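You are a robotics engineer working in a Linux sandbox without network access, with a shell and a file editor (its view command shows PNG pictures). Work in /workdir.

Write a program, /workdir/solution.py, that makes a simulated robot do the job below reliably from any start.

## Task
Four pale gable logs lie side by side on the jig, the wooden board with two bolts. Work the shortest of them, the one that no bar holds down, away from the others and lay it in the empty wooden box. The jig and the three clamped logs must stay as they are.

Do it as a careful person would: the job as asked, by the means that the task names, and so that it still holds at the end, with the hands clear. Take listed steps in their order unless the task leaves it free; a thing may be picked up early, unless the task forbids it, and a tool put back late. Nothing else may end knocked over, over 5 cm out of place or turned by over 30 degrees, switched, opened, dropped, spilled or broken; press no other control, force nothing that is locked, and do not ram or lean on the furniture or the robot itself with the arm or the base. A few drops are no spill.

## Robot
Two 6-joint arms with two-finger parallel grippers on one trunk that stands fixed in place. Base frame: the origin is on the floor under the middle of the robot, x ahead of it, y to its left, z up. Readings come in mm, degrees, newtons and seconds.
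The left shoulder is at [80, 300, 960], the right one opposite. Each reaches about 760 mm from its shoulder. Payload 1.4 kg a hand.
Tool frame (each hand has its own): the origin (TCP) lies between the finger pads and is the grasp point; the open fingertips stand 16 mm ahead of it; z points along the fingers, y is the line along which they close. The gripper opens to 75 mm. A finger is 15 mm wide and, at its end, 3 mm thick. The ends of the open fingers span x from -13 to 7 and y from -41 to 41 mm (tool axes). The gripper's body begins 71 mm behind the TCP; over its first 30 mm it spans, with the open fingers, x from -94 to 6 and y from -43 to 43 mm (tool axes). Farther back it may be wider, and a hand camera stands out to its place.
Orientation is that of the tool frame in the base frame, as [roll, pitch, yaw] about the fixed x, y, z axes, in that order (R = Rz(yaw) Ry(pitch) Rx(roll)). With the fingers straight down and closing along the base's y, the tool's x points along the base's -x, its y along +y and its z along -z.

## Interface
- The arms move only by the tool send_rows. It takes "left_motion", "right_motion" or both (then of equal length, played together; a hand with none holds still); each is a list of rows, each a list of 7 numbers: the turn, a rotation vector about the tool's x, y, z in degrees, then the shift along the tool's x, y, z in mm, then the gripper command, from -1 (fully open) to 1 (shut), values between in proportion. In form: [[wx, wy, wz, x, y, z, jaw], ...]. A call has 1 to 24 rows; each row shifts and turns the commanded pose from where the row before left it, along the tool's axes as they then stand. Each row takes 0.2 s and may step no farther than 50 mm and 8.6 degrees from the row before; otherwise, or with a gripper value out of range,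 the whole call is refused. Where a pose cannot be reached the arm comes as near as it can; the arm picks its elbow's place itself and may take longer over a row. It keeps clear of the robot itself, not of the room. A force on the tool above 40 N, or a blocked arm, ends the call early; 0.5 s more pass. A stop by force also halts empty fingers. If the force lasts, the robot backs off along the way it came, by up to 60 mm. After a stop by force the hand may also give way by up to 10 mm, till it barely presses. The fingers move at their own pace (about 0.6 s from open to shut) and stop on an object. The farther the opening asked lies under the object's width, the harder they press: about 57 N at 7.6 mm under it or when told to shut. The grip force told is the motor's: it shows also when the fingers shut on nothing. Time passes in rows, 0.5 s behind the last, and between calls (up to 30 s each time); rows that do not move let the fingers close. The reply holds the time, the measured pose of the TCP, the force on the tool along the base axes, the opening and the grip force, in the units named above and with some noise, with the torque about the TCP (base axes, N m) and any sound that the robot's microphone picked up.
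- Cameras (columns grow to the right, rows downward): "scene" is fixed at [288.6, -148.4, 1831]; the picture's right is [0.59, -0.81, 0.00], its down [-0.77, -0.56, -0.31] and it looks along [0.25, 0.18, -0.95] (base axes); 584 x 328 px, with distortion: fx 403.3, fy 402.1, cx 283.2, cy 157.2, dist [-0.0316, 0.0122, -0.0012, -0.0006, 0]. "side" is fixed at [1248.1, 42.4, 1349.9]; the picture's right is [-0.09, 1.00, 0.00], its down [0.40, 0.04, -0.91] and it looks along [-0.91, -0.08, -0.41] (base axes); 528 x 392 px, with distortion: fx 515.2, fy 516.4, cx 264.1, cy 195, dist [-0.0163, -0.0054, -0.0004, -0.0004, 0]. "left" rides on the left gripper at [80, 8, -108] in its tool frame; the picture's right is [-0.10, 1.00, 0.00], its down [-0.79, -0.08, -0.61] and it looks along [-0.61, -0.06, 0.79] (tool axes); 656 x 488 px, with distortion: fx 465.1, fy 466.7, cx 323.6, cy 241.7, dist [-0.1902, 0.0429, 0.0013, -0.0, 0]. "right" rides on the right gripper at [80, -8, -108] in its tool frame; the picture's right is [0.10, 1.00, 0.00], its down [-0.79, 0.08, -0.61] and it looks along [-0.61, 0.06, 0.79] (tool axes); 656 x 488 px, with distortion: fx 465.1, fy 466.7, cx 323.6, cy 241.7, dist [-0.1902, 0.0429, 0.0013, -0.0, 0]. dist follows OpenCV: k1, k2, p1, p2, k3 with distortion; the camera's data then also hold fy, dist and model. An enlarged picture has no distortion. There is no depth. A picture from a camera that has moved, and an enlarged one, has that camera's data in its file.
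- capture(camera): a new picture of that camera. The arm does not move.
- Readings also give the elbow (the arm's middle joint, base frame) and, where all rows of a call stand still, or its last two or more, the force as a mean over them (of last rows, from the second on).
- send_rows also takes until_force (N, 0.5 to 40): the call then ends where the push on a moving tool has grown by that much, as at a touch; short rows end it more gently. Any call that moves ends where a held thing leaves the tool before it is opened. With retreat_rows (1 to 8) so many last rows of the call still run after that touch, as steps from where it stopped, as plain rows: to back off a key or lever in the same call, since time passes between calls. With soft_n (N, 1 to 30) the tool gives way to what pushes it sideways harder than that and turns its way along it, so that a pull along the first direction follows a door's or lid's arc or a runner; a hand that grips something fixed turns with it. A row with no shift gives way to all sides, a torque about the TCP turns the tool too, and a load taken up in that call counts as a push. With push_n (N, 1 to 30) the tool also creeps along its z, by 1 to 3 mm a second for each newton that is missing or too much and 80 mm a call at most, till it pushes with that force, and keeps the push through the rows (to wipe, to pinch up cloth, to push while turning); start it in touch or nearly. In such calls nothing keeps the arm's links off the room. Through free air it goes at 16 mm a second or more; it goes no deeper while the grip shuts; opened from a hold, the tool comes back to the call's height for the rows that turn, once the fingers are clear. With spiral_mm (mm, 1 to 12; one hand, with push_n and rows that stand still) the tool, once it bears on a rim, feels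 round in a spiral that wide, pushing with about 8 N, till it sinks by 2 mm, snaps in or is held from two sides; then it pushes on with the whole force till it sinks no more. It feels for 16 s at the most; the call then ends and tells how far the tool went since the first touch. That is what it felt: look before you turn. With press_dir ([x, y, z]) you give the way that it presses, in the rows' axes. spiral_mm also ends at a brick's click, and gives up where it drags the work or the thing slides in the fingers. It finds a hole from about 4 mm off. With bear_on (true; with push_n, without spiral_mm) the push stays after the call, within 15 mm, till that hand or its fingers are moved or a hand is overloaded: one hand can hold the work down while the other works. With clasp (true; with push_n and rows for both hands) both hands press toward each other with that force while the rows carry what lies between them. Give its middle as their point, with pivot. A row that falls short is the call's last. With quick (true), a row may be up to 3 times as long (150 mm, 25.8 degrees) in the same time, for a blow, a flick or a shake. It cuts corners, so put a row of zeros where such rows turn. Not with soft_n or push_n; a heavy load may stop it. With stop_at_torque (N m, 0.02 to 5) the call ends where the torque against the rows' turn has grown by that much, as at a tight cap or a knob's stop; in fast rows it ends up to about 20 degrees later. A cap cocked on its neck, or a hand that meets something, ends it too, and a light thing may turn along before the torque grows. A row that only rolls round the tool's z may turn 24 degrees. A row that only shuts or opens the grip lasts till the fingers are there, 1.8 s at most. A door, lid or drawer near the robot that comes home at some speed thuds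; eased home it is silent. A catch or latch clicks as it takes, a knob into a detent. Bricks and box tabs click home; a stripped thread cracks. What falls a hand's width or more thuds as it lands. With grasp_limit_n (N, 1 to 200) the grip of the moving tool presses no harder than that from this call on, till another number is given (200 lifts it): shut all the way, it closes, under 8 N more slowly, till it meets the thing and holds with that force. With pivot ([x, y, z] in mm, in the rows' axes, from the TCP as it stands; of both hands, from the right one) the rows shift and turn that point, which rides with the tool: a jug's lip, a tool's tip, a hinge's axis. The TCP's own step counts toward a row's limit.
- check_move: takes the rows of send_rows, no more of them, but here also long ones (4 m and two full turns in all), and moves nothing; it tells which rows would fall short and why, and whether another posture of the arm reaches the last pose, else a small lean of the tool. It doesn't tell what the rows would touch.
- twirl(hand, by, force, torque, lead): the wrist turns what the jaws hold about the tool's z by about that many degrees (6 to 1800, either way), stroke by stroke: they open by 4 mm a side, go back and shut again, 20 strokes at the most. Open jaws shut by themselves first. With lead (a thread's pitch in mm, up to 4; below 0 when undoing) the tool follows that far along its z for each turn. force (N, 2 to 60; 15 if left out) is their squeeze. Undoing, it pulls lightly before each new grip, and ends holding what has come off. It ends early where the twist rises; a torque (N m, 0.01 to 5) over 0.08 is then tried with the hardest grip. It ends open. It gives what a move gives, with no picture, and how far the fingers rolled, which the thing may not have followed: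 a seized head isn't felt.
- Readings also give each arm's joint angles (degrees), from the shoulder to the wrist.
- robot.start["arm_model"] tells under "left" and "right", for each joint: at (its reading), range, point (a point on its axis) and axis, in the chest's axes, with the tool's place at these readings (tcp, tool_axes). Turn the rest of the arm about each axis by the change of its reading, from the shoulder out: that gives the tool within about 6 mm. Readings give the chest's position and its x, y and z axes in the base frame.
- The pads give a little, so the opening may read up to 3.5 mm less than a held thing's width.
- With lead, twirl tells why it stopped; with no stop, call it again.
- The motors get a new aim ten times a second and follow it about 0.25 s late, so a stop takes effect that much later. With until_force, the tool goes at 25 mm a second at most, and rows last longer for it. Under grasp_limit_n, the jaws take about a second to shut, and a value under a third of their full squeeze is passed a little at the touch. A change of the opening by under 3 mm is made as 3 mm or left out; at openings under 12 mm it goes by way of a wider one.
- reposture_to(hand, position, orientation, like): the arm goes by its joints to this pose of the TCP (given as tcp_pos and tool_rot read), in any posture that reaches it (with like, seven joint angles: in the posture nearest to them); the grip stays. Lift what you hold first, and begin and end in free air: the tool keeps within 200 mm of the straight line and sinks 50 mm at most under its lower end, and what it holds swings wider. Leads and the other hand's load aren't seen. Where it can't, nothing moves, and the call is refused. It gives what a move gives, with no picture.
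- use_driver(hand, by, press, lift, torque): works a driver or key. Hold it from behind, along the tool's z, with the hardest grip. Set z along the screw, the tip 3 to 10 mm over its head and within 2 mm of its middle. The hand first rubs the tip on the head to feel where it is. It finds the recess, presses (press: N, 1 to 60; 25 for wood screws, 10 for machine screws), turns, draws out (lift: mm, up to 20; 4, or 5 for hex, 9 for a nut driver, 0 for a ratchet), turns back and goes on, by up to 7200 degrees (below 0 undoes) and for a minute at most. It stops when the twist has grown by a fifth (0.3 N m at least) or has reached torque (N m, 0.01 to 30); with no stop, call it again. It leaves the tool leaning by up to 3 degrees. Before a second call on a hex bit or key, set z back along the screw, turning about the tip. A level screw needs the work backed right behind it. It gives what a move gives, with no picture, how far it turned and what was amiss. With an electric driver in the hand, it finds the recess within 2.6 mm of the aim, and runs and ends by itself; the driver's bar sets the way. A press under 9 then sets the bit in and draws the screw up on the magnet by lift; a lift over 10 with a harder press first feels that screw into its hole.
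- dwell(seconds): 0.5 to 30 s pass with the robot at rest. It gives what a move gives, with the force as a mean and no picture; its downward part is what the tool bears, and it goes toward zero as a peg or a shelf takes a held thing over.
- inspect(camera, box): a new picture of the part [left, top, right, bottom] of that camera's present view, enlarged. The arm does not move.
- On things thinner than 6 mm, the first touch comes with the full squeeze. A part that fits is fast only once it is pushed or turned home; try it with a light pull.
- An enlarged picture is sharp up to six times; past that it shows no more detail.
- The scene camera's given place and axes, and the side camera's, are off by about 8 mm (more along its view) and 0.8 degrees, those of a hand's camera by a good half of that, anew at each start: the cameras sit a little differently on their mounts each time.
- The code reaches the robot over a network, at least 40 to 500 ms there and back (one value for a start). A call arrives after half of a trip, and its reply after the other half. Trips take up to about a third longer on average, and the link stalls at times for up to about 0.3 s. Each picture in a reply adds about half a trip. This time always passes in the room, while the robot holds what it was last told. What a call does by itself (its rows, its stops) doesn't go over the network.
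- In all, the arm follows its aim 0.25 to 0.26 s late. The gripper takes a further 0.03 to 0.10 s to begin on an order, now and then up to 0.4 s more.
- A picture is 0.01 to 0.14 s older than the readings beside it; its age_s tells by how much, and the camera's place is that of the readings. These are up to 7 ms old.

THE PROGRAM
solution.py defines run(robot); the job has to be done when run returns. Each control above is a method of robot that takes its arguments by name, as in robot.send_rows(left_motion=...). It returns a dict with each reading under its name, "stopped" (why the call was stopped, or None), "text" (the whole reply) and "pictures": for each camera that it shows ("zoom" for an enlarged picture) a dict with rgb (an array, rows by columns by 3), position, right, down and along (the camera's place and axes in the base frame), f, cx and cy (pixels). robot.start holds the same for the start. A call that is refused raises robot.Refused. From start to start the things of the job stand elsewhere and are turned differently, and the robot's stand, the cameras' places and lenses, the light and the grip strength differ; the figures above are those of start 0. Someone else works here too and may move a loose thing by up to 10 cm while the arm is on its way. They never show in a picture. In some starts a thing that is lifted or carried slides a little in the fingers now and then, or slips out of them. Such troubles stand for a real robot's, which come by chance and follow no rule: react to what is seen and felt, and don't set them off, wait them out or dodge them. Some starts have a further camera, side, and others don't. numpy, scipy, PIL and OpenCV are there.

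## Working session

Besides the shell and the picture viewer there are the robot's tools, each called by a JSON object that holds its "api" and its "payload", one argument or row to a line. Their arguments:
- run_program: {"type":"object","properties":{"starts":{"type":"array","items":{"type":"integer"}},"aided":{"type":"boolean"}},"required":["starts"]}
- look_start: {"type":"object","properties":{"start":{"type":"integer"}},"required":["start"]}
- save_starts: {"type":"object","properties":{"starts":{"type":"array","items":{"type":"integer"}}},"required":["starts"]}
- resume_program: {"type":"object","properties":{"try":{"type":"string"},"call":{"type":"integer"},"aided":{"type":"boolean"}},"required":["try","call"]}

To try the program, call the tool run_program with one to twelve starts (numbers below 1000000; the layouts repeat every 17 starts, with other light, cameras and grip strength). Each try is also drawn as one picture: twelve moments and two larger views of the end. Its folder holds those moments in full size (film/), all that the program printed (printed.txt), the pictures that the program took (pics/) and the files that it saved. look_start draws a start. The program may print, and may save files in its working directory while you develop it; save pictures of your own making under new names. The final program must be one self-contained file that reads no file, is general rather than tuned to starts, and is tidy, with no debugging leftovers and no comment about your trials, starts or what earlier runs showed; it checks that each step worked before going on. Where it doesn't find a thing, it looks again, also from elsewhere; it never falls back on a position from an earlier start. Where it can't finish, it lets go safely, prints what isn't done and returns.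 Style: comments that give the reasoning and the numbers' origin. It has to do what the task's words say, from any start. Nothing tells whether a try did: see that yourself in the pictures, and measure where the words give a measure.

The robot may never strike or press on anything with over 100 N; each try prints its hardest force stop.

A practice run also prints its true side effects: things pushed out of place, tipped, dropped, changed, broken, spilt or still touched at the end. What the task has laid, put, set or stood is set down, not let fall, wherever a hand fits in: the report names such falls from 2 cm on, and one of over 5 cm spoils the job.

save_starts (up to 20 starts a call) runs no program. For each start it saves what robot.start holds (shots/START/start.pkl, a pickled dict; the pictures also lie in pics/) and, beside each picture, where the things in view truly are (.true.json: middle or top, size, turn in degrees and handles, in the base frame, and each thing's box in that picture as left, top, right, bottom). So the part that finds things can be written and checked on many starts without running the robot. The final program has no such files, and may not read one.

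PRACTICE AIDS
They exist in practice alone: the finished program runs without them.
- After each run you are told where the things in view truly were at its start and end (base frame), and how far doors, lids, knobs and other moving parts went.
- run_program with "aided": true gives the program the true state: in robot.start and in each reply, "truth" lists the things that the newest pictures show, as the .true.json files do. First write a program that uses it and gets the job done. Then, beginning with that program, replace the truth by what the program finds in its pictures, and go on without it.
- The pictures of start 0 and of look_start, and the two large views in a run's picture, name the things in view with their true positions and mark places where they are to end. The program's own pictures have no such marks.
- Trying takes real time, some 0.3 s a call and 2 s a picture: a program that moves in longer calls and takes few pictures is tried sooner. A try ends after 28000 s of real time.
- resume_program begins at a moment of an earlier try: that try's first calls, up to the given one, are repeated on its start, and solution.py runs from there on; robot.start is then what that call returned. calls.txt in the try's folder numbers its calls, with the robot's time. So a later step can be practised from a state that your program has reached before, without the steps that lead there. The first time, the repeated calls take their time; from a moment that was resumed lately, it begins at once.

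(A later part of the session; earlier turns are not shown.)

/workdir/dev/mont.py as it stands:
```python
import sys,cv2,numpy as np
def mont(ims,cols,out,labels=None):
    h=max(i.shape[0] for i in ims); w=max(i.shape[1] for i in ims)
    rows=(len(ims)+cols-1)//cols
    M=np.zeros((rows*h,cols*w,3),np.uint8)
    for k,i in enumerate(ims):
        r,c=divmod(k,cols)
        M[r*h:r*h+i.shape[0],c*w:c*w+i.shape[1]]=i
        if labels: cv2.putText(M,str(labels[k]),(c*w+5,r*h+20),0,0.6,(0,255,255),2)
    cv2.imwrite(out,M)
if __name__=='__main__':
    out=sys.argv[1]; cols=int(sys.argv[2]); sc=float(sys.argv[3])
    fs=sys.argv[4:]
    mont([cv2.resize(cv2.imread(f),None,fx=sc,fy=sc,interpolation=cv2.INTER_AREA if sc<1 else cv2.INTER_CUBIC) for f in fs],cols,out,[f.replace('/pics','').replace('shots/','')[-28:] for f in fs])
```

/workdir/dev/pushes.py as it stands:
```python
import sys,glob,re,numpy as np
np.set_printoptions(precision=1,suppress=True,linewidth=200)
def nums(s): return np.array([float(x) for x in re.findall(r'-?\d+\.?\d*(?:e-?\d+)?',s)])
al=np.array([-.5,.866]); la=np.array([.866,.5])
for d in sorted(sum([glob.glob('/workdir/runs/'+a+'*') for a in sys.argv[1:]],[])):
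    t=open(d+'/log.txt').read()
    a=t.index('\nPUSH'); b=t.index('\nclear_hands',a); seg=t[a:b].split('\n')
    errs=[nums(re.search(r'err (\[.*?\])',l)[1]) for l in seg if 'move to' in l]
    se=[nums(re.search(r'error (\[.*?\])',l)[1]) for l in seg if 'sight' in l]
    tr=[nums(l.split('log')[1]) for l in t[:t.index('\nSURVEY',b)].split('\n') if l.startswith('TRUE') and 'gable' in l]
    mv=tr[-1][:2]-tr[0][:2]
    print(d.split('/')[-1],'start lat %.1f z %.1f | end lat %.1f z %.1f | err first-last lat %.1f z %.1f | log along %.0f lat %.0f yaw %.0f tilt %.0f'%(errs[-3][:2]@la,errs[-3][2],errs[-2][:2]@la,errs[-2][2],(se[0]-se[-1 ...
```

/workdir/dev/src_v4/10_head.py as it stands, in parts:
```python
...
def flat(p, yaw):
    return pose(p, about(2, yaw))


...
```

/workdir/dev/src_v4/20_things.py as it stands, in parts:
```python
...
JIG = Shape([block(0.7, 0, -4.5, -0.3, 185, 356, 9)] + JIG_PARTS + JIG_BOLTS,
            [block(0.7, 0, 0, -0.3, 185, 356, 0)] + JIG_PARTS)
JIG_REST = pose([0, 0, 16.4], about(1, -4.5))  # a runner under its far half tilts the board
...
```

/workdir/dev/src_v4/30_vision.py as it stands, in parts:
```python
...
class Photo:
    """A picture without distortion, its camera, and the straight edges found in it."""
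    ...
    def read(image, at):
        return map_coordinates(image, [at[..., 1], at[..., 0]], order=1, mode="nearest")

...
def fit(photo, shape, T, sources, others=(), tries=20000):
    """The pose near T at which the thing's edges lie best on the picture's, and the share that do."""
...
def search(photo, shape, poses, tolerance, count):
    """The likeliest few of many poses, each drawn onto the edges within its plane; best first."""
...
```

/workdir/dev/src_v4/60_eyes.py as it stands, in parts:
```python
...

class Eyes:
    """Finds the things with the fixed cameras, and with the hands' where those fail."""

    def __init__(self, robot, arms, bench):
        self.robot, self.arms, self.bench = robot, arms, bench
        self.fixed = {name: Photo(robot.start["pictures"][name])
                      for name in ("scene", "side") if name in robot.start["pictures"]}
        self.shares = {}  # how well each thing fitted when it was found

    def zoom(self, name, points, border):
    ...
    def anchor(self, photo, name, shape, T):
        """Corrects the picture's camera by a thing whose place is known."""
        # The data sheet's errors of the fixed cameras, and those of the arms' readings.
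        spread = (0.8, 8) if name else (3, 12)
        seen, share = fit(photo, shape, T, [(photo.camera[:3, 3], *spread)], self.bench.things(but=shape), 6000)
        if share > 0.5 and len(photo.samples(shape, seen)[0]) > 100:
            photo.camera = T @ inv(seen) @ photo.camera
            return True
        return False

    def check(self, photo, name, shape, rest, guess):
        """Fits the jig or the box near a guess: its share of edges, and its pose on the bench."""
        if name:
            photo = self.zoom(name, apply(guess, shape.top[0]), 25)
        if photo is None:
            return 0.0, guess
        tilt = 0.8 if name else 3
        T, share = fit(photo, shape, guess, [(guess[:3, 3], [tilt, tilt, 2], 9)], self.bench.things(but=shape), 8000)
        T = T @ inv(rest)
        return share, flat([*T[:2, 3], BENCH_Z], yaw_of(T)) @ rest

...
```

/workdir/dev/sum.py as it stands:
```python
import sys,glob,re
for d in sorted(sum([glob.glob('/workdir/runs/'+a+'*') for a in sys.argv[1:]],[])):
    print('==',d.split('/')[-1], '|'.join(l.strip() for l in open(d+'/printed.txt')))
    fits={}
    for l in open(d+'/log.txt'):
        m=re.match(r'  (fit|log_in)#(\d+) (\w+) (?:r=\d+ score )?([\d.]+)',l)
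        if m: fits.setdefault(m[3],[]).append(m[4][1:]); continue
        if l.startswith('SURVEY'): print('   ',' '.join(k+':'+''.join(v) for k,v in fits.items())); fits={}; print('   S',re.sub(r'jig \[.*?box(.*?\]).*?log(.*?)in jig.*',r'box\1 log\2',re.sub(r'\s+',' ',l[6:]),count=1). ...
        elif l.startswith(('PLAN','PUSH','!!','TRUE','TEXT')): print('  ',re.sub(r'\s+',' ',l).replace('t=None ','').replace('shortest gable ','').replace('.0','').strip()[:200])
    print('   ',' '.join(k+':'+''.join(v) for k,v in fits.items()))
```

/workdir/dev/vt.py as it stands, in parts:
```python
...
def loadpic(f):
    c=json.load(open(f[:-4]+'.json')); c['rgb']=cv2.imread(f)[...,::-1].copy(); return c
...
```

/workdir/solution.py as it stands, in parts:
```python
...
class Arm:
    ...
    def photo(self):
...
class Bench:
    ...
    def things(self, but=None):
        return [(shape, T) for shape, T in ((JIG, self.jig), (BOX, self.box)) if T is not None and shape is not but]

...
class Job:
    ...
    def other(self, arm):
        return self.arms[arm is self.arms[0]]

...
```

{"api": "run_program", "payload": {
  "starts": [74,91,108,39,42,43,45,46,47,48],
  "aided": true
}}

```text
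start 74: the program ran to its end; ended at 213 s after 113 calls; force stops 0; side effects: none; picture: runs/028_start74/film.png
truly, at the start (base frame, mm): shortest gable log middle [586.0, 121.0, 887.0], turned -60.0 degrees; kit box top [580.0, -299.0, 875.0], turned -170.0 degrees; short gable log middle [602.0, 131.0, 888.0], turned -60.0 degrees; long gable log middle [619.0, 141.0, 890.0], turned -60.0 degrees; kit box middle [580.0, -299.0, 900.0], turned -170.0 degrees; longest gable log middle [636.0, 151.0, 891.0], turned -60.0 degrees; small parts jig middle [667.0, 180.0, 905.0], turned -90.0 degrees; long hold-down bar middle [659.0, 147.0, 906.0], turned -33.0 degrees; left wing nut middle [661.0, 145.0, 921.0], turned -90.0 degrees; heel block middle [717.0, 111.0, 897.0], turned -120.0 degrees; heel block middle [665.0, 21.0, 893.0], turned -60.0 degrees; eraser middle [785.0, 340.0, 876.0], turned -102.0 degrees
truly, at the end (base frame, mm): shortest gable log middle [560.0, -303.0, 882.0], turned 9.0 degrees; kit box top [580.0, -299.0, 875.0], turned -170.0 degrees; kit box middle [580.0, -299.0, 900.0], turned -170.0 degrees; short gable log middle [603.0, 131.0, 888.0], turned -59.0 degrees; long gable log middle [619.0, 141.0, 890.0], turned -59.0 degrees; longest gable log middle [636.0, 151.0, 891.0], turned -60.0 degrees; small parts jig middle [667.0, 180.0, 905.0], turned -90.0 degrees; long hold-down bar middle [659.0, 147.0, 906.0], turned -33.0 degrees; left wing nut middle [661.0, 145.0, 921.0], turned -90.0 degrees
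The shortest log lies in the box.

start 91: the program ran to its end; ended at 215 s after 132 calls; force stops 0; side effects: none; picture: runs/028_start91/film.png
truly, at the start (base frame, mm): shortest gable log middle [586.0, 121.0, 887.0], turned -60.0 degrees; kit box top [580.0, -299.0, 875.0], turned -170.0 degrees; short gable log middle [602.0, 131.0, 888.0], turned -60.0 degrees; long gable log middle [619.0, 141.0, 890.0], turned -60.0 degrees; kit box middle [580.0, -299.0, 900.0], turned -170.0 degrees; longest gable log middle [636.0, 151.0, 891.0], turned -60.0 degrees; small parts jig middle [667.0, 180.0, 905.0], turned -90.0 degrees; long hold-down bar middle [659.0, 147.0, 906.0], turned -33.0 degrees; left wing nut middle [661.0, 145.0, 921.0], turned -90.0 degrees; heel block middle [717.0, 111.0, 897.0], turned -120.0 degrees; heel block middle [665.0, 21.0, 893.0], turned -60.0 degrees; eraser middle [785.0, 340.0, 876.0], turned -102.0 degrees
truly, at the end (base frame, mm): shortest gable log middle [561.0, -304.0, 882.0], turned 10.0 degrees; kit box top [580.0, -299.0, 875.0], turned -170.0 degrees; kit box middle [580.0, -299.0, 900.0], turned -170.0 degrees; short gable log middle [603.0, 131.0, 888.0], turned -59.0 degrees; long gable log middle [619.0, 141.0, 890.0], turned -59.0 degrees; longest gable log middle [636.0, 151.0, 891.0], turned -60.0 degrees; small parts jig middle [667.0, 180.0, 905.0], turned -90.0 degrees; long hold-down bar middle [659.0, 147.0, 906.0], turned -33.0 degrees; left wing nut middle [661.0, 145.0, 921.0], turned -90.0 degrees
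The shortest log lies in the box.

start 108: the program ran to its end; ended at 221 s after 109 calls; force stops 0; side effects: none; picture: runs/028_start108/film.png
truly, at the start (base frame, mm): shortest gable log middle [586.0, 121.0, 887.0], turned -60.0 degrees; kit box top [580.0, -299.0, 875.0], turned -170.0 degrees; short gable log middle [602.0, 131.0, 888.0], turned -60.0 degrees; long gable log middle [619.0, 141.0, 890.0], turned -60.0 degrees; kit box middle [580.0, -299.0, 900.0], turned -170.0 degrees; longest gable log middle [636.0, 151.0, 891.0], turned -60.0 degrees; small parts jig middle [667.0, 180.0, 905.0], turned -90.0 degrees; long hold-down bar middle [659.0, 147.0, 906.0], turned -33.0 degrees; left wing nut middle [661.0, 145.0, 921.0], turned -90.0 degrees; heel block middle [717.0, 111.0, 897.0], turned -120.0 degrees; heel block middle [665.0, 21.0, 893.0], turned -60.0 degrees; eraser middle [785.0, 340.0, 876.0], turned -102.0 degrees
truly, at the end (base frame, mm): shortest gable log middle [561.0, -300.0, 882.0], turned 9.0 degrees; kit box top [580.0, -299.0, 875.0], turned -170.0 degrees; kit box middle [580.0, -299.0, 900.0], turned -170.0 degrees; short gable log middle [603.0, 131.0, 888.0], turned -60.0 degrees; long gable log middle [619.0, 141.0, 890.0], turned -60.0 degrees; longest gable log middle [636.0, 151.0, 891.0], turned -60.0 degrees; small parts jig middle [667.0, 180.0, 905.0], turned -90.0 degrees; long hold-down bar middle [659.0, 147.0, 906.0], turned -33.0 degrees; left wing nut middle [661.0, 145.0, 921.0], turned -90.0 degrees
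The shortest log lies in the box.

start 39: the program ran to its end; ended at 222 s after 120 calls; force stops 0; side effects: none; picture: runs/028_start39/film.png
truly, at the start (base frame, mm): shortest gable log middle [536.0, 171.0, 887.0], turned -60.0 degrees; kit box top [552.0, -136.0, 875.0], turned -66.0 degrees; short gable log middle [552.0, 181.0, 888.0], turned -60.0 degrees; long gable log middle [569.0, 191.0, 890.0], turned -60.0 degrees; longest gable log middle [586.0, 201.0, 891.0], turned -60.0 degrees; kit box middle [552.0, -136.0, 900.0], turned -66.0 degrees; small parts jig middle [617.0, 230.0, 905.0], turned -90.0 degrees; long hold-down bar middle [609.0, 197.0, 906.0], turned -33.0 degrees; left wing nut middle [611.0, 195.0, 921.0], turned -90.0 degrees; heel block middle [667.0, 161.0, 897.0], turned -120.0 degrees; heel block middle [615.0, 71.0, 893.0], turned -60.0 degrees; eraser middle [735.0, 390.0, 876.0], turned -102.0 degrees; sanding block middle [750.0, -370.0, 885.0], turned -82.0 degrees; pine offcut middle [741.0, -190.0, 877.0], turned -133.0 degrees; pine offcut middle [750.0, -145.0, 877.0], turned -9.0 degrees; pine offcut middle [744.0, -100.0, 877.0], turned -125.0 degrees
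truly, at the end (base frame, mm): shortest gable log middle [551.0, -111.0, 882.0], turned -47.0 degrees; kit box top [552.0, -136.0, 875.0], turned -67.0 degrees; short gable log middle [553.0, 181.0, 888.0], turned -59.0 degrees; long gable log middle [569.0, 191.0, 890.0], turned -59.0 degrees; longest gable log middle [586.0, 201.0, 891.0], turned -60.0 degrees; long hold-down bar middle [609.0, 197.0, 906.0], turned -33.0 degrees; left wing nut middle [611.0, 195.0, 921.0], turned -90.0 degrees; kit box middle [552.0, -136.0, 900.0], turned -67.0 degrees; small parts jig middle [617.0, 230.0, 905.0], turned -90.0 degrees; heel block middle [667.0, 161.0, 897.0], turned -120.0 degrees; heel block middle [615.0, 71.0, 893.0], turned -60.0 degrees; eraser middle [735.0, 390.0, 876.0], turned -102.0 degrees; sanding block middle [750.0, -370.0, 885.0], turned -82.0 degrees
truly, parts that move: left cupboard door turns from 0 (shut) to 110 (open) degrees: 0 at the start, 0 to 0 on the way, 0 at the end
Setback: the log is not where it was seen
The shortest log lies in the box.

start 42: the program ran to its end; ended at 194 s after 108 calls; force stops 0; side effects: none; picture: runs/028_start42/film.png
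truly, at the start (base frame, mm): shortest gable log middle [586.0, 171.0, 887.0], turned -60.0 degrees; kit box top [602.0, -129.0, 875.0], turned -41.0 degrees; short gable log middle [602.0, 181.0, 888.0], turned -60.0 degrees; long gable log middle [619.0, 191.0, 890.0], turned -60.0 degrees; longest gable log middle [636.0, 201.0, 891.0], turned -60.0 degrees; kit box middle [602.0, -129.0, 900.0], turned -41.0 degrees; long hold-down bar middle [659.0, 197.0, 906.0], turned -33.0 degrees; small parts jig middle [667.0, 230.0, 905.0], turned -90.0 degrees; left wing nut middle [661.0, 195.0, 921.0], turned -90.0 degrees; heel block middle [717.0, 161.0, 897.0], turned -120.0 degrees; heel block middle [665.0, 71.0, 893.0], turned -60.0 degrees; eraser middle [785.0, 390.0, 876.0], turned -102.0 degrees; sanding block middle [800.0, -370.0, 885.0], turned -82.0 degrees; pine offcut middle [791.0, -190.0, 877.0], turned -133.0 degrees; pine offcut middle [800.0, -145.0, 877.0], turned -9.0 degrees; pine offcut middle [794.0, -100.0, 877.0], turned -125.0 degrees
truly, at the end (base frame, mm): shortest gable log middle [600.0, -107.0, 882.0], turned -31.0 degrees; kit box top [602.0, -129.0, 875.0], turned -41.0 degrees; short gable log middle [603.0, 181.0, 888.0], turned -60.0 degrees; long gable log middle [619.0, 191.0, 890.0], turned -60.0 degrees; kit box middle [602.0, -129.0, 900.0], turned -41.0 degrees; longest gable log middle [636.0, 201.0, 891.0], turned -60.0 degrees; long hold-down bar middle [659.0, 197.0, 906.0], turned -33.0 degrees; left wing nut middle [661.0, 195.0, 921.0], turned -90.0 degrees; small parts jig middle [667.0, 230.0, 905.0], turned -90.0 degrees
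The shortest log lies in the box.

start 43: the program ran to its end; ended at 224 s after 104 calls; force stops 0; side effects: none; picture: runs/028_start43/film.png
truly, at the start (base frame, mm): shortest gable log middle [536.0, 121.0, 887.0], turned -60.0 degrees; kit box top [522.0, -278.0, 875.0], turned -100.0 degrees; kit box middle [522.0, -278.0, 900.0], turned -100.0 degrees; short gable log middle [552.0, 131.0, 888.0], turned -60.0 degrees; long gable log middle [569.0, 141.0, 890.0], turned -60.0 degrees; longest gable log middle [586.0, 151.0, 891.0], turned -60.0 degrees; small parts jig middle [617.0, 180.0, 905.0], turned -90.0 degrees; long hold-down bar middle [609.0, 147.0, 906.0], turned -33.0 degrees; left wing nut middle [611.0, 145.0, 921.0], turned -90.0 degrees; heel block middle [667.0, 111.0, 897.0], turned -120.0 degrees; eraser middle [735.0, 340.0, 876.0], turned -102.0 degrees; heel block middle [615.0, 21.0, 893.0], turned -60.0 degrees; pine offcut middle [741.0, -240.0, 877.0], turned -133.0 degrees
truly, at the end (base frame, mm): shortest gable log middle [521.0, -290.0, 882.0], turned 80.0 degrees; kit box top [522.0, -278.0, 875.0], turned -100.0 degrees; kit box middle [522.0, -278.0, 900.0], turned -100.0 degrees; short gable log middle [552.0, 131.0, 888.0], turned -60.0 degrees; long gable log middle [569.0, 141.0, 890.0], turned -60.0 degrees; longest gable log middle [586.0, 151.0, 891.0], turned -60.0 degrees; small parts jig middle [617.0, 180.0, 905.0], turned -90.0 degrees; long hold-down bar middle [609.0, 148.0, 906.0], turned -33.0 degrees; left wing nut middle [611.0, 145.0, 921.0], turned -90.0 degrees; eraser middle [735.0, 340.0, 876.0], turned -102.0 degrees; heel block middle [667.0, 111.0, 897.0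], turned -120.0 degrees
The shortest log lies in the box.

start 45: the program ran to its end; ended at 152 s after 75 calls; force stops 0; side effects: none; picture: runs/028_start45/film.png
truly, at the start (base frame, mm): shortest gable log middle [536.0, 221.0, 887.0], turned -60.0 degrees; kit box top [545.0, -73.0, 875.0], turned 178.0 degrees; short gable log middle [552.0, 231.0, 888.0], turned -60.0 degrees; long gable log middle [569.0, 241.0, 890.0], turned -60.0 degrees; longest gable log middle [586.0, 251.0, 891.0], turned -60.0 degrees; long hold-down bar middle [609.0, 247.0, 906.0], turned -33.0 degrees; left wing nut middle [611.0, 245.0, 921.0], turned -90.0 degrees; small parts jig middle [617.0, 280.0, 905.0], turned -90.0 degrees; kit box middle [545.0, -73.0, 900.0], turned 178.0 degrees; heel block middle [615.0, 121.0, 893.0], turned -60.0 degrees; heel block middle [667.0, 211.0, 897.0], turned -120.0 degrees; sanding block middle [750.0, -320.0, 885.0], turned -82.0 degrees; eraser middle [735.0, 440.0, 876.0], turned -102.0 degrees; pine offcut middle [741.0, -140.0, 877.0], turned -133.0 degrees; pine offcut middle [750.0, -95.0, 877.0], turned -9.0 degrees; pine offcut middle [744.0, -50.0, 877.0], turned -125.0 degrees
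truly, at the end (base frame, mm): shortest gable log middle [523.0, -85.0, 882.0], turned -12.0 degrees; kit box top [545.0, -73.0, 875.0], turned 178.0 degrees; short gable log middle [553.0, 231.0, 888.0], turned -59.0 degrees; long gable log middle [569.0, 241.0, 890.0], turned -60.0 degrees; longest gable log middle [586.0, 251.0, 891.0], turned -60.0 degrees; left wing nut middle [611.0, 245.0, 921.0], turned -90.0 degrees; long hold-down bar middle [609.0, 247.0, 906.0], turned -33.0 degrees; small parts jig middle [617.0, 280.0, 905.0], turned -90.0 degrees; kit box middle [545.0, -73.0, 900.0], turned 178.0 degrees; heel block middle [667.0, 211.0, 897.0], turned -120.0 degrees; heel block middle [615.0, 121.0, 893.0], turned -60.0 degrees
The shortest log lies in the box.

start 46: the program ran to its end; ended at 306 s after 158 calls; force stops 0; side effects: none; picture: runs/028_start46/film.png
truly, at the start (base frame, mm): shortest gable log middle [536.0, 171.0, 887.0], turned -60.0 degrees; kit box top [547.0, -150.0, 875.0], turned -92.0 degrees; short gable log middle [552.0, 181.0, 888.0], turned -60.0 degrees; long gable log middle [569.0, 191.0, 890.0], turned -60.0 degrees; longest gable log middle [586.0, 201.0, 891.0], turned -60.0 degrees; small parts jig middle [617.0, 230.0, 905.0], turned -90.0 degrees; long hold-down bar middle [609.0, 197.0, 906.0], turned -33.0 degrees; left wing nut middle [611.0, 195.0, 921.0], turned -90.0 degrees; kit box middle [547.0, -150.0, 900.0], turned -92.0 degrees; heel block middle [667.0, 161.0, 897.0], turned -120.0 degrees; heel block middle [615.0, 71.0, 893.0], turned -60.0 degrees; eraser middle [735.0, 390.0, 876.0], turned -102.0 degrees; sanding block middle [750.0, -370.0, 885.0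], turned -82.0 degrees
truly, at the end (base frame, mm): shortest gable log middle [555.0, -172.0, 882.0], turned 78.0 degrees; kit box top [547.0, -150.0, 875.0], turned -92.0 degrees; short gable log middle [553.0, 181.0, 888.0], turned -60.0 degrees; long gable log middle [569.0, 191.0, 890.0], turned -60.0 degrees; longest gable log middle [586.0, 201.0, 891.0], turned -60.0 degrees; left wing nut middle [611.0, 195.0, 921.0], turned -90.0 degrees; long hold-down bar middle [609.0, 197.0, 906.0], turned -33.0 degrees; kit box middle [547.0, -150.0, 900.0], turned -92.0 degrees; small parts jig middle [617.0, 230.0, 905.0], turned -90.0 degrees; heel block middle [667.0, 161.0, 897.0], turned -120.0 degrees; heel block middle [615.0, 71.0, 893.0], turned -60.0 degrees
Setback: the log is not where it was seen
The shortest log lies in the box.

start 47: the program ran to its end; ended at 131 s after 72 calls; force stops 0; side effects: none; picture: runs/028_start47/film.png
truly, at the start (base frame, mm): shortest gable log middle [536.0, 171.0, 887.0], turned -60.0 degrees; kit box top [546.0, -120.0, 875.0], turned 106.0 degrees; short gable log middle [552.0, 181.0, 888.0], turned -60.0 degrees; long gable log middle [569.0, 191.0, 890.0], turned -60.0 degrees; longest gable log middle [586.0, 201.0, 891.0], turned -60.0 degrees; small parts jig middle [617.0, 230.0, 905.0], turned -90.0 degrees; kit box middle [546.0, -120.0, 900.0], turned 106.0 degrees; long hold-down bar middle [609.0, 197.0, 906.0], turned -33.0 degrees; left wing nut middle [611.0, 195.0, 921.0], turned -90.0 degrees; heel block middle [667.0, 161.0, 897.0], turned -120.0 degrees; heel block middle [615.0, 71.0, 893.0], turned -60.0 degrees; eraser middle [735.0, 390.0, 876.0],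 turned -102.0 degrees; sanding block middle [750.0, -370.0, 885.0], turned -82.0 degrees; pine offcut middle [741.0, -190.0, 877.0], turned -133.0 degrees; pine offcut middle [750.0, -145.0, 877.0], turned -9.0 degrees; pine offcut middle [744.0, -100.0, 877.0], turned -125.0 degrees
truly, at the end (base frame, mm): shortest gable log middle [550.0, -84.0, 882.0], turned -54.0 degrees; kit box top [546.0, -120.0, 875.0], turned 107.0 degrees; short gable log middle [553.0, 181.0, 888.0], turned -60.0 degrees; long gable log middle [569.0, 191.0, 890.0], turned -60.0 degrees; longest gable log middle [587.0, 201.0, 891.0], turned -60.0 degrees; left wing nut middle [611.0, 195.0, 921.0], turned -90.0 degrees; long hold-down bar middle [609.0, 198.0, 906.0], turned -33.0 degrees; kit box middle [546.0, -120.0, 900.0], turned 107.0 degrees; small parts jig middle [617.0, 230.0, 905.0], turned -90.0 degrees; heel block middle [667.0, 161.0, 897.0], turned -120.0 degrees; heel block middle [615.0, 71.0, 893.0], turned -60.0 degrees; eraser middle [735.0, 390.0, 876.0], turned -102.0 degrees
The shortest log lies in the box.

start 48: the program ran to its end; ended at 215 s after 111 calls; force stops 0; side effects: none; picture: runs/028_start48/film.png
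truly, at the start (base frame, mm): shortest gable log middle [586.0, 171.0, 887.0], turned -60.0 degrees; kit box top [675.0, -161.0, 875.0], turned 98.0 degrees; short gable log middle [602.0, 181.0, 888.0], turned -60.0 degrees; long gable log middle [619.0, 191.0, 890.0], turned -60.0 degrees; longest gable log middle [636.0, 201.0, 891.0], turned -60.0 degrees; long hold-down bar middle [659.0, 197.0, 906.0], turned -33.0 degrees; small parts jig middle [667.0, 230.0, 905.0], turned -90.0 degrees; left wing nut middle [661.0, 195.0, 921.0], turned -90.0 degrees; kit box middle [675.0, -161.0, 900.0], turned 98.0 degrees; heel block middle [717.0, 161.0, 897.0], turned -120.0 degrees; heel block middle [665.0, 71.0, 893.0], turned -60.0 degrees; eraser middle [785.0, 390.0, 876.0], turned -102.0 degrees; sanding block middle [800.0, -370.0, 885.0], turned -82.0 degrees; pine offcut middle [791.0, -190.0, 877.0], turned -133.0 degrees; pine offcut middle [800.0, -145.0, 877.0], turned -9.0 degrees
truly, at the end (base frame, mm): shortest gable log middle [689.0, -210.0, 882.0], turned 8.0 degrees; kit box top [675.0, -161.0, 875.0], turned 98.0 degrees; short gable log middle [602.0, 181.0, 888.0], turned -60.0 degrees; long gable log middle [619.0, 191.0, 890.0], turned -60.0 degrees; longest gable log middle [636.0, 201.0, 891.0], turned -60.0 degrees; long hold-down bar middle [659.0, 198.0, 906.0], turned -33.0 degrees; left wing nut middle [661.0, 196.0, 921.0], turned -90.0 degrees; small parts jig middle [667.0, 230.0, 905.0], turned -90.0 degrees; kit box middle [675.0, -161.0, 900.0], turned 98.0 degrees
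The shortest log lies in the box.
```

```bash
cd /workdir && python dev/pushes.py 028_; for d in runs/028_*; do echo $d $(grep -E '^PLAN \(|^!!' $d/log.txt | sed -E "s/PLAN \(([-0-9.]+), '(.)[a-z]+', (-?[0-9]+), (-?[0-9]+), ([0-9]+).*/\2 m\1 g\4 l\5;/") ; done; python dev/sum.py 028_start39 028_start46 028_start91| cut -c1-150
```

```text
028_start108 start lat 0.8 z 0.3 | end lat 3.1 z 4.7 | err first-last lat 5.9 z 3.9 | log along 65 lat -28 yaw -40 tilt 0
028_start39 start lat 0.5 z 1.8 | end lat 2.5 z 4.1 | err first-last lat -1.2 z 0.0 | log along 69 lat -18 yaw -52 tilt 0
028_start42 start lat -0.9 z 1.3 | end lat -0.6 z -0.9 | err first-last lat 0.2 z -1.2 | log along 72 lat -17 yaw -53 tilt 0
028_start43 start lat -0.1 z -1.5 | end lat 0.9 z 0.2 | err first-last lat -0.1 z 0.9 | log along 69 lat -20 yaw -50 tilt 0
028_start45 start lat 0.6 z 0.1 | end lat 0.5 z 2.1 | err first-last lat 0.4 z -0.2 | log along 68 lat -18 yaw -53 tilt 0
028_start46 start lat 0.2 z 2.3 | end lat 3.1 z 3.9 | err first-last lat -1.4 z 0.6 | log along 69 lat -21 yaw -48 tilt 0
028_start47 start lat 0.2 z -0.1 | end lat 1.3 z -0.1 | err first-last lat -0.3 z 0.6 | log along 70 lat -22 yaw -49 tilt 0
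028_start48 start lat -0.3 z -7.3 | end lat -0.5 z -2.5 | err first-last lat 0.7 z 0.7 | log along 65 lat -26 yaw -49 tilt 0
028_start74 start lat -0.7 z 0.9 | end lat 1.9 z 3.6 | err first-last lat 5.5 z 4.1 | log along 65 lat -32 yaw -36 tilt 0
028_start91 start lat 0.6 z -1.6 | end lat 2.3 z 5.8 | err first-last lat 6.6 z 5.2 | log along 69 lat -22 yaw -46 tilt 5
runs/028_start108 l m18.0 g-2 l38; r m21.4 g-2 l30;
runs/028_start39 l m7.7 g-2 l38; r m16.0 g-2 l34; !! pick the log is not where it was seen r m14.3 g-2 l38;
runs/028_start42 l m6.4 g-2 l38; r m16.2 g-2 l38;
runs/028_start43 l m11.9 g-2 l38; r m22.2 g-2 l19;
runs/028_start45 l m8.7 g-2 l38;
runs/028_start46 l m12.7 g-2 l38; r m20.6 g-2 l38; !! pick the log is not where it was seen l m3.3 g-2 l30; r m20.6 g-2 l38;
runs/028_start47 l m11.4 g-2 l38;
runs/028_start48 l m5.3 g-2 l38; r m8.3 g-2 l38;
runs/028_start74 l m18.0 g-2 l38; r m21.8 g-2 l25;
runs/028_start91 l m15.4 g-2 l38; r m21.4 g-2 l30;
== 028_start39 Setback: the log is not where it was seen|The shortest log lies in the box.
   TRUE log [536, 171, 887] -60 5 [877, 897]
   TRUE kit box [552, -136, 900] -66 0 [870, 930]
    FING:.78.91 JIG:.70.72 BOX:.78 scene:.79
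   S box [ 547.5 -138.3 870. ] log [530.2 168.4 887. ] [ -4.5 2.5 120.1]
   PLAN None
   PUSH left [530.2 168.4 887. ] [ 4.5 -2.5 -59.9] [64.9 0. 12.4] [180. 25. 180.]
   TRUE log [486, 222, 877] -52 0 [870, 884]
    hJIGBOX:.69.71.70 LOG:.58.62.86 JIG:.72.77 BOX:.78 scene:.84
   S box [ 547.7 -138.5 870. ] log [480.2 219.1 877. ] [ 0. 0. 128.3]
   PLAN (7.7, 'left', -52, -2, 38, '[468. 120. 877.] [ 0. 0. 60.]')
   TRUE log [474, 131, 919] 60 2 [911, 928]
   TRUE log [476, 125, 877] 59 0 [870, 884]
    hJIGBOX:.57.56.56 LOG:.74.64.66 hJIG:.51 JIG:.73.75 BOX:.78 scene:.94
   S box [ 547.7 -138.5 870. ] log [470.4 122.8 877. ] [ 0. 0. 59.5]
   PLAN (16, 'right', 59, -2, 34, '[ 541.6 -101.9 882. ] [ 0. 0. -46.4]')
   TRUE log [470, 165, 877] 59 0 [870, 884]
   !! pick the log is not where it was seen
    hJIG:.62 LOG:.16 JIG:.73.73 BOX:.78 scene:.93
   S box [ 547.8 -138.5 870. ] log [464.5 162.9 877. ] [ 0. 0. 59.3]
   PLAN (14.3, 'right', 59, -2, 38, '[ 546.4 -112.9 882. ] [ 0. 0. -46.4]')
   TRUE log [550, -104, 953] -44 4 [944, 962]
   TRUE log [554, -114, 921] -46 2 [913, 929]
   TRUE log [551, -111, 882] -47 0 [875, 889]
   TRUE kit box [552, -136, 900] -67 0 [870, 930]
    hJIG:.62.61.59 LOG:.78.76.74 hBOX:.59.59 BOX:.58.59.78.82 JIG:.73 scene:.86
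   S box [ 547.8 -138.5 870. ] log [ 547.2 -114. 882. ] [ 0. 0. 133.5]
    
== 028_start46 Setback: the log is not where it was seen|The shortest log lies in the box.
   TRUE log [536, 171, 887] -60 5 [877, 897]
   TRUE kit box [547, -150, 900] -92 0 [870, 930]
    FING:.85.91 JIG:.65.69 BOX:.75 scene:.80
   S box [ 549. -135.6 870. ] log [537.1 184.2 887. ] [ -4.5 2.5 120.7]
   PLAN None
   PUSH left [537.1 184.2 887. ] [ 4.5 -2.5 -59.3] [63.5 0. 12.2] [180. 30. 180.]
   TRUE log [483, 220, 877] -48 0 [870, 884]
    hJIGBOX:.67.75.72 LOG:.65.75.86 JIG:.67.73 BOX:.76 scene:.87
   S box [ 549.4 -136. 870. ] log [485.2 234.4 877. ] [ 0. 0. 131.7]
   PLAN (12.7, 'left', -48, -2, 38, '[492. 40. 877.] [ 0. 0. -12.]')
   TRUE log [497, 34, 913] -13 2 [904, 922]
   TRUE log [494, 22, 877] -12 0 [870, 884]
    hJIGBOX:.64.58.60.66 LOG:.82.69.66 JIG:.67.78 BOX:.76 scene:.84
   S box [ 549.4 -136. 870. ] log [495.6 36.5 877. ] [ 0. 0. 168.]
   PLAN (20.6, 'right', -12, -2, 38, '[ 557.7 -160.3 882. ] [ 0. 0. 78.4]')
   TRUE log [576, 6, 877] -12 0 [870, 884]
   !! pick the log is not where it was seen
    hJIGBOX:.60 LOG:.86.15 hBOXJIG:.61 JIG:.67 BOX:.76.72 scene:.84
   S box [ 549.4 -136.1 870. ] log [577.8 19.6 877. ] [ 0. 0. 168.]
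   PLAN (3.3, 'left', -12, -2, 30, '[492. 40. 877.] [ 0. 0. -12.]')
   TRUE log [493, 28, 910] -12 0 [903, 918]
   TRUE log [493, 22, 877] -12 0 [870, 884]
    hBOXJIG:.57.56.55 LOG:.82.80.76 hJIGBOX:.67 JIG:.67.78 BOX:.76 scene:.85
   S box [ 549.4 -136. 870. ] log [494.4 36.7 877. ] [ 0. 0. 168.5]
   PLAN (20.6, 'right', -12, -2, 38, '[ 557.7 -160.3 882. ] [ 0. 0. 78.4]')
   TRUE log [554, -174, 948] 78 3 [938, 957]
   TRUE log [556, -173, 915] 78 1 [907, 923]
   TRUE log [555, -172, 882] 78 0 [875, 889]
    hJIGBOX:.65.63.63 LOG:.71.75.69 hBOX:.67.68 BOX:.68.68.76.80 JIG:.67 scene:.83
   S box [ 549.4 -136. 870. ] log [ 557.4 -157.3 882. ] [ 0. 0. 78.1]
    
== 028_start91 The shortest log lies in the box.
   TRUE log [586, 121, 887] -60 5 [877, 897]
   TRUE kit box [580, -299, 900] -170 0 [870, 930]
    FING:.85.89 JIG:.54.61.10.19.38.35.60.58 BOX:.53.54.61.61.31.32 scene:.49.74
   S box [ 576.5 -312.7 870. ] log [584.4 112.9 886.8] [ 4.5 -2.5 -59.5]
   PLAN None
   PUSH left [584.4 112.9 886.8] [ 4.5 -2.5 -59.5] [61.4 0. 11.5] [180. 38. 180.]
   TRUE log [532, 170, 882] -46 5 [870, 893]
    hJIGBOX:.62.68.65 LOG:.53.73.79 JIG:.68.66.59 BOX:.54.53.55.57.53.32.31 scene:.56.69
   S box [ 577.2 -313.3 870. ] log [530.3 163. 877. ] [ 0. 0. 137.2]
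   PLAN (15.4, 'left', -43, -2, 38, '[540. -40. 877.] [0. 0. 0.]')
   TRUE log [540, -39, 913] -2 6 [900, 925]
   TRUE log [545, -36, 877] -1 0 [870, 884]
    hJIGBOX:.54.56.54.51 LOG:.60.53.54 JIG:.69.66.60 BOX:.78 scene:.59.70
   S box [ 576. -310.6 870. ] log [544. -48.3 877. ] [ 0. 0. 179.4]
   PLAN (21.4, 'right', -1, -2, 30, '[ 552.4 -314.6 882. ] [0. 0. 9.6]')
   TRUE log [549, -295, 956] 9 4 [947, 965]
   TRUE log [558, -304, 917] 9 1 [909, 925]
   TRUE log [561, -304, 882] 10 0 [875, 889]
    hJIGBOX:.64.63 LOG:.61.71.74 hJIG:.59 hBOX:.67.63 BOX:.67.63.78.69 JIG:.70 scene:.71
   S box [ 576. -310.5 870. ] log [ 559.7 -317.8 882. ] [0. 0. 9.6]
    
```

```bash
cd /workdir && sed -n '/^PUSH/,/^clear_hands/p' runs/028_start48/log.txt | grep -v fit | cut -c1-190; grep -E "fit#|log_in" runs/028_start91/log.txt | head -22 | cut -c1-110; cd runs/028_start91; python ../../dev/mont.py /tmp/m.jpg 3 0.75 pics/000_scene.png f003.jpg f004.jpg f011.jpg f013.jpg f017.jpg
```

```text
PUSH left [567.  159.8 887.1] [  4.5  -2.5 -59.1] [63.5  0.  12.2] [180.  30. 180.]
    l open_to 0 {} [311.  368.5 991. ] w 0.0
    l move to [568.4 143.7 977.6] err [ 0.2  0.  -2.1] [-0.   0.2 -0.1] q [ 14.1  45.2  45.   63.1  70.5 -41.6] lead [ 0.2 -1.   0.4 -0.4 -0.2 -0.1] w 0.0 
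  sight 0.61 error [-21.8  -7.4  -7.4] [-0.2  3.7  2.1]
    l move to [581.8 128.  945.7] err [ 2.2  0.7 -4.8] [ 0.  -0.1  0.1] q [ 13.7  55.8  32.7  62.9  69.3 -44.1] lead [-0.1  0.1  0.  -0.1 -0.3 -0.2] w 0.0 
  sight 0.7 error [-24.8  -8.1  -7.8] [-0.3  3.8  1.8]
    l move to [590.7 118.  925.3] err [1.7 0.7 4.1] [-0.6 -1.6  0.5] q [ 14.5  57.7  32.3  59.3  70.2 -41.8] lead [ 0.3  0.8  0.2 -0.5  0.5  0.1] w 0.0 
  sight 0.72 error [-23.5  -5.8  -8.1] [-0.2  3.7  1.9]
    l move to [590.3 116.6 923.9] err [-2.4  2.  -5.7] [-0.  -0.2  0.2] q [ 14.8  58.2  33.2  59.8  70.  -42.4] lead [ 0.4  0.4  0.1 -0.2 -0.3 -0.1] w 0.0 
    l move to [590.3 116.6 923.9] err [ 1.3 -1.1  2.8] [-0.6 -1.5  0.4] q [ 14.9  58.2  31.8  59.7  69.9 -42. ] lead [ 0.4 -1.1  0.9 -0.8 -0.2  0.1] w 0.0 
    l move to [596.4 107.8 907. ] err [ 0.8 -1.9 -7.3] [-0.4 -1.   0.2] q [ 15.8  61.1  32.3  56.6  70.3 -41.5] lead [ 0.2 -0.3  1.3 -0.6  0.4  0.3] w 0.0 
    l move to [554.6 178.  898.4] err [-0.3 -0.4 -2.5] [-0.  0.  0.] q [  8.8  41.9  67.7  44.1  67.  -48.5] lead [-0.2 -0.8  0.  -0.1 -0.3 -0.3] w 0.0 
    l move to [554.3 177.6 930.9] err [-1.5  0.5 -0.1] [-0.   0.1 -0.1] q [  8.8  41.2  60.9  51.6  67.  -48.5] lead [-0.2 -0.5 -1.   0.6 -0.3 -0.2] w 0.0 
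clear_hands t=11
  fit#1 FING 0.85 d [0.  1.3 6. ] [ 0.1  0.2 -0. ]
  fit#2 FING 0.89 d [-2.9  1.  -8.1] [-0.7 -0.1  0. ]
  fit#3 JIG 0.54 d [-3.3 -8.4 12.9] [ 0.1 -0.4  0.2]
  fit#4 JIG 0.61 d [-5.7 22.5 21.5] [ 0.1 -0.1  0.1]
  fit#5 JIG 0.10 d [-3.8  7.2 -2.4] [-0.  -0.  -0.1]
  fit#6 JIG 0.19 d [-3.9 -0.8 -1.2] [ 0.  -0.1 -0.7]
  fit#7 JIG 0.38 d [-10.4   2.9  -1.3] [-0.3 -0.3  4.3]
  fit#8 JIG 0.35 d [14.8 -2.5  6.2] [ 0.2  0.3 -4.3]
  fit#9 BOX 0.53 d [ 0.4 -3.6 -6.4] [ 0.1 -0.6  3.5]
  fit#10 BOX 0.54 d [ 0.8 -4.2 -6.6] [ 0.1 -0.5  2.9]
  fit#11 BOX 0.61 d [12.3 -2.  22.3] [-0.7  0.3  2.3]
  fit#12 BOX 0.61 d [12.2 -2.1 22.4] [-0.8  0.3  2.5]
  fit#13 BOX 0.31 d [-4.3 -2.1 -3.6] [-0.5  0.1 -0.5]
  fit#14 BOX 0.32 d [-0.4 -9.7  3.1] [-0.  -0.   0.3]
  fit#15 JIG 0.60 d [3.2 7.1 8.4] [ 0.3 -0.3  0.2]
  log_in#16 scene r=70 score 0.49 LOG [586.3 109.3 887. ] [  4.7  -2.5 -59.5]
  fit#17 JIG 0.58 d [ 1.8  2.1 16. ] [ 0.2 -0.4  0.1]
  log_in#18 scene r=170 score 0.74 LOG [584.4 112.9 886.8] [  4.6  -2.5 -59.5]
  fit#19 hJIGBOX 0.62 d [ -2.9  13.2 -18.7] [ 1.8  4.8 -0.7]
  fit#20 LOG 0.53 d [0.9 0.5 0.5] [-0.6  0.1  0.3]
  fit#21 hJIGBOX 0.68 d [ 5.6 -1.5  3.9] [-0.1  0.3 -0.7]
  fit#22 LOG 0.73 d [-0.1  0.8  0.8] [ 0.4  0.4 -0.3]
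```

View /tmp/m.jpg

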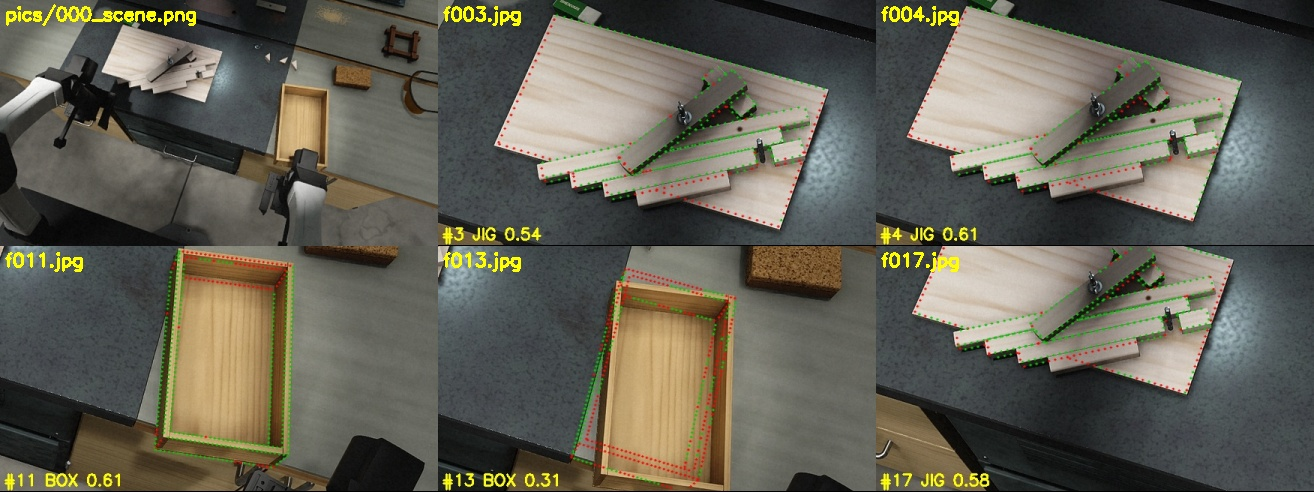

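```bash
cd /workdir && ls shots | sort -n | tr '\n' ' '; cat > dev/t22.py <<'E'
exec(open('/workdir/dev/vt.py').read())
import re
from multiprocessing import Pool
def one(d):
    t=open(d+'/log.txt').read()
    m=re.search(r'SURVEY jig \[(.*?)\] \[(.*?)\] box \[(.*?)\] \[(.*?)\]',t)
    if not m: return None
    j,jr,b,br=[np.array(x.split(),float) for x in m.groups()]
    jig=flat([j[0],j[1],870],jr[2])@JIG_REST
    f=sorted(glob.glob(d+'/pics/*_zoom.png'))[0]
    ph=Photo(loadpic(f)); out=[]
    for sh in (9*np.ones(3), np.hypot(9,22*ph.camera[:3,2]), np.hypot(9,40*ph.camera[:3,2])):
        T,s=fit(ph,JIG,jig,[(jig[:3,3],[.8,.8,2],sh)],[],8000); out.append(f"{s:.2f} {(T-jig)[2,3]:5.1f}")
    return d[-12:]+'  '+'   '.join(out)
ds=sorted(sum([glob.glob('/workdir/runs/'+a+'*') for a in ('017_','019_','021_','022_','027_','028_')],[]))
with Pool(4) as p:
    for r in p.map(one,ds): print(r)
E
nproc; python dev/t22.py
```

```text
0 1 2 3 4 5 6 7 8 9 10 11 12 13 14 15 16 2
/017_start17  0.68   8.1   0.68   9.1   0.68   9.3
/017_start18  0.71   5.8   0.72   6.8   0.71   7.0
/017_start19  0.70   5.0   0.70   6.4   0.70   6.6
/017_start21  0.63   9.3   0.63  10.8   0.63  11.2
/017_start22  0.69  -7.0   0.69  -7.8   0.69  -8.0
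/017_start23  0.69  -8.5   0.70 -10.0   0.70 -10.2
/019_start25  0.68  -7.8   0.68  -9.8   0.68 -10.1
/019_start26  0.68  -0.1   0.68  -0.2   0.68  -0.2
/019_start27  0.69   3.1   0.69   3.5   0.69   3.5
/019_start28  0.73   0.1   0.73   0.1   0.73   0.2
/019_start29  0.71   3.0   0.70   3.5   0.70   3.6
/019_start31  0.72  -2.7   0.73  -3.7   0.73  -3.9
/021_start30  0.71  -4.0   0.71  -4.4   0.71  -4.5
/021_start34  0.71  -8.5   0.71  -9.9   0.71 -10.1
/021_start38  0.67   3.4   0.67   4.0   0.67   4.2
/021_start41  0.69   7.6   0.69   8.4   0.69   8.5
/021_start44  0.71  -1.0   0.71  -1.1   0.71  -1.1
/022_start11  0.69  15.5   0.69  17.0   0.68  17.2
/022_start12  0.66  -6.6   0.66  -7.4   0.67  -7.8
/022_start16  0.64   4.3   0.64   5.2   0.64   5.4
s/022_start6  0.73 -14.4   0.73 -15.8   0.73 -16.1
s/022_start8  0.65  10.3   0.67  14.4   0.67  15.0
s/022_start9  0.74  -4.7   0.74  -5.8   0.75  -6.1
/027_start20  0.71  12.9   0.71  15.2   0.70  15.1
/027_start24  0.64   5.6   0.64   6.9   0.64   7.1
/027_start35  0.71  -5.6   0.70  -6.7   0.70  -6.9
/027_start36  0.70  -0.3   0.70  -0.3   0.70  -0.3
/027_start37  0.70 -12.3   0.71 -18.2   0.71 -19.6
/027_start40  0.66  -2.0   0.66  -2.8   0.66  -2.8
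/027_start57  0.68  11.0   0.69  13.8   0.69  14.1
s/027_start6  0.73 -14.4   0.73 -15.8   0.72 -16.1
028_start108  0.72  -3.0   0.72  -3.4   0.72  -3.4
/028_start39  0.70  -5.2   0.70  -6.0   0.70  -6.1
/028_start42  0.65  -3.0   0.65  -3.8   0.65  -4.2
/028_start43  0.69   0.9   0.69   1.0   0.69   1.0
/028_start45  0.71   1.6   0.71   2.0   0.71   2.0
/028_start46  0.65  -7.3   0.65  -9.3   0.65  -9.6
/028_start47  0.66  -4.7   0.66  -5.6   0.66  -5.8
/028_start48  0.69 -14.1   0.71 -20.4   0.72 -21.3
/028_start74  0.66  -5.7   0.66  -6.7   0.66  -7.0
/028_start91  0.66  22.7   0.70  30.3   0.71  31.0
```

```bash
cd /workdir && python - <<'E'
def sub(path, old, new):
    s=open(path).read(); assert s.count(old)==1,(path,old,s.count(old)); open(path,'w').write(s.replace(old,new))
Y='src/60_eyes.py'
sub(Y,'''        # The data sheet's errors of the fixed cameras, and those of the arms' readings.
        spread = (0.8, 8) if name else (3, 12)
        seen, share = fit(photo, shape, T, [(photo.camera[:3, 3], *spread)], self.bench.things(but=shape), 6000)
''','''        sources = [(photo.camera[:3, 3], *camera_doubt(photo, name))]
        seen, share = fit(photo, shape, T, sources, self.bench.things(but=shape), 6000)
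''')
sub(Y,'''        tilt = 0.8 if name else 3
        T, share = fit(photo, shape, guess, [(guess[:3, 3], [tilt, tilt, 2], 9)], self.bench.things(but=shape), 8000)
''','''        tilt, shift = camera_doubt(photo, name)
        T, share = fit(photo, shape, guess, [(guess[:3, 3], [tilt, tilt, 2], shift)], self.bench.things(but=shape), 8000)
''')
sub(Y,'''class Eyes:
''','''def camera_doubt(photo, name):
    """How far a camera is off, in degrees and mm: a fixed one (it has a name) as its data sheet
    says, and by up to 30 mm along its view; a hand's as far as the arm's readings."""
    return (0.8, np.hypot(8, 18 * photo.camera[:3, 2])) if name else (3, 12)


class Eyes:
''')
H='src/10_head.py'
s=open(H).read()
open(H,'w').write('''"""Takes the shortest gable log from the jig and lays it in the wooden box.

The log lies flush against the clamped ones, so no finger fits beside it. Shut fingertips first
draw it out of the row along its length; then it is gripped across its sides and set down in
the box. Where one arm can't reach both, the log is laid on the bench for the other.

Jig, box and log are found by fitting their edges to the pictures. The arms' readings are
centimetres off, so on the way to each touch the hand's camera sights the things again. After
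each step the program looks how things stand and plans from that, which also serves when the
log has been moved or has slipped.

Lengths are in mm and angles in degrees, in the base frame unless said otherwise.
"""
'''+s)
E
dev/build.sh dev; python -m pyflakes solution.py 2>&1 | head; awk 'length>120' src/*.py | wc -l
```

```text
1343 solution.py
python3.13: No module named pyflakes
3
```

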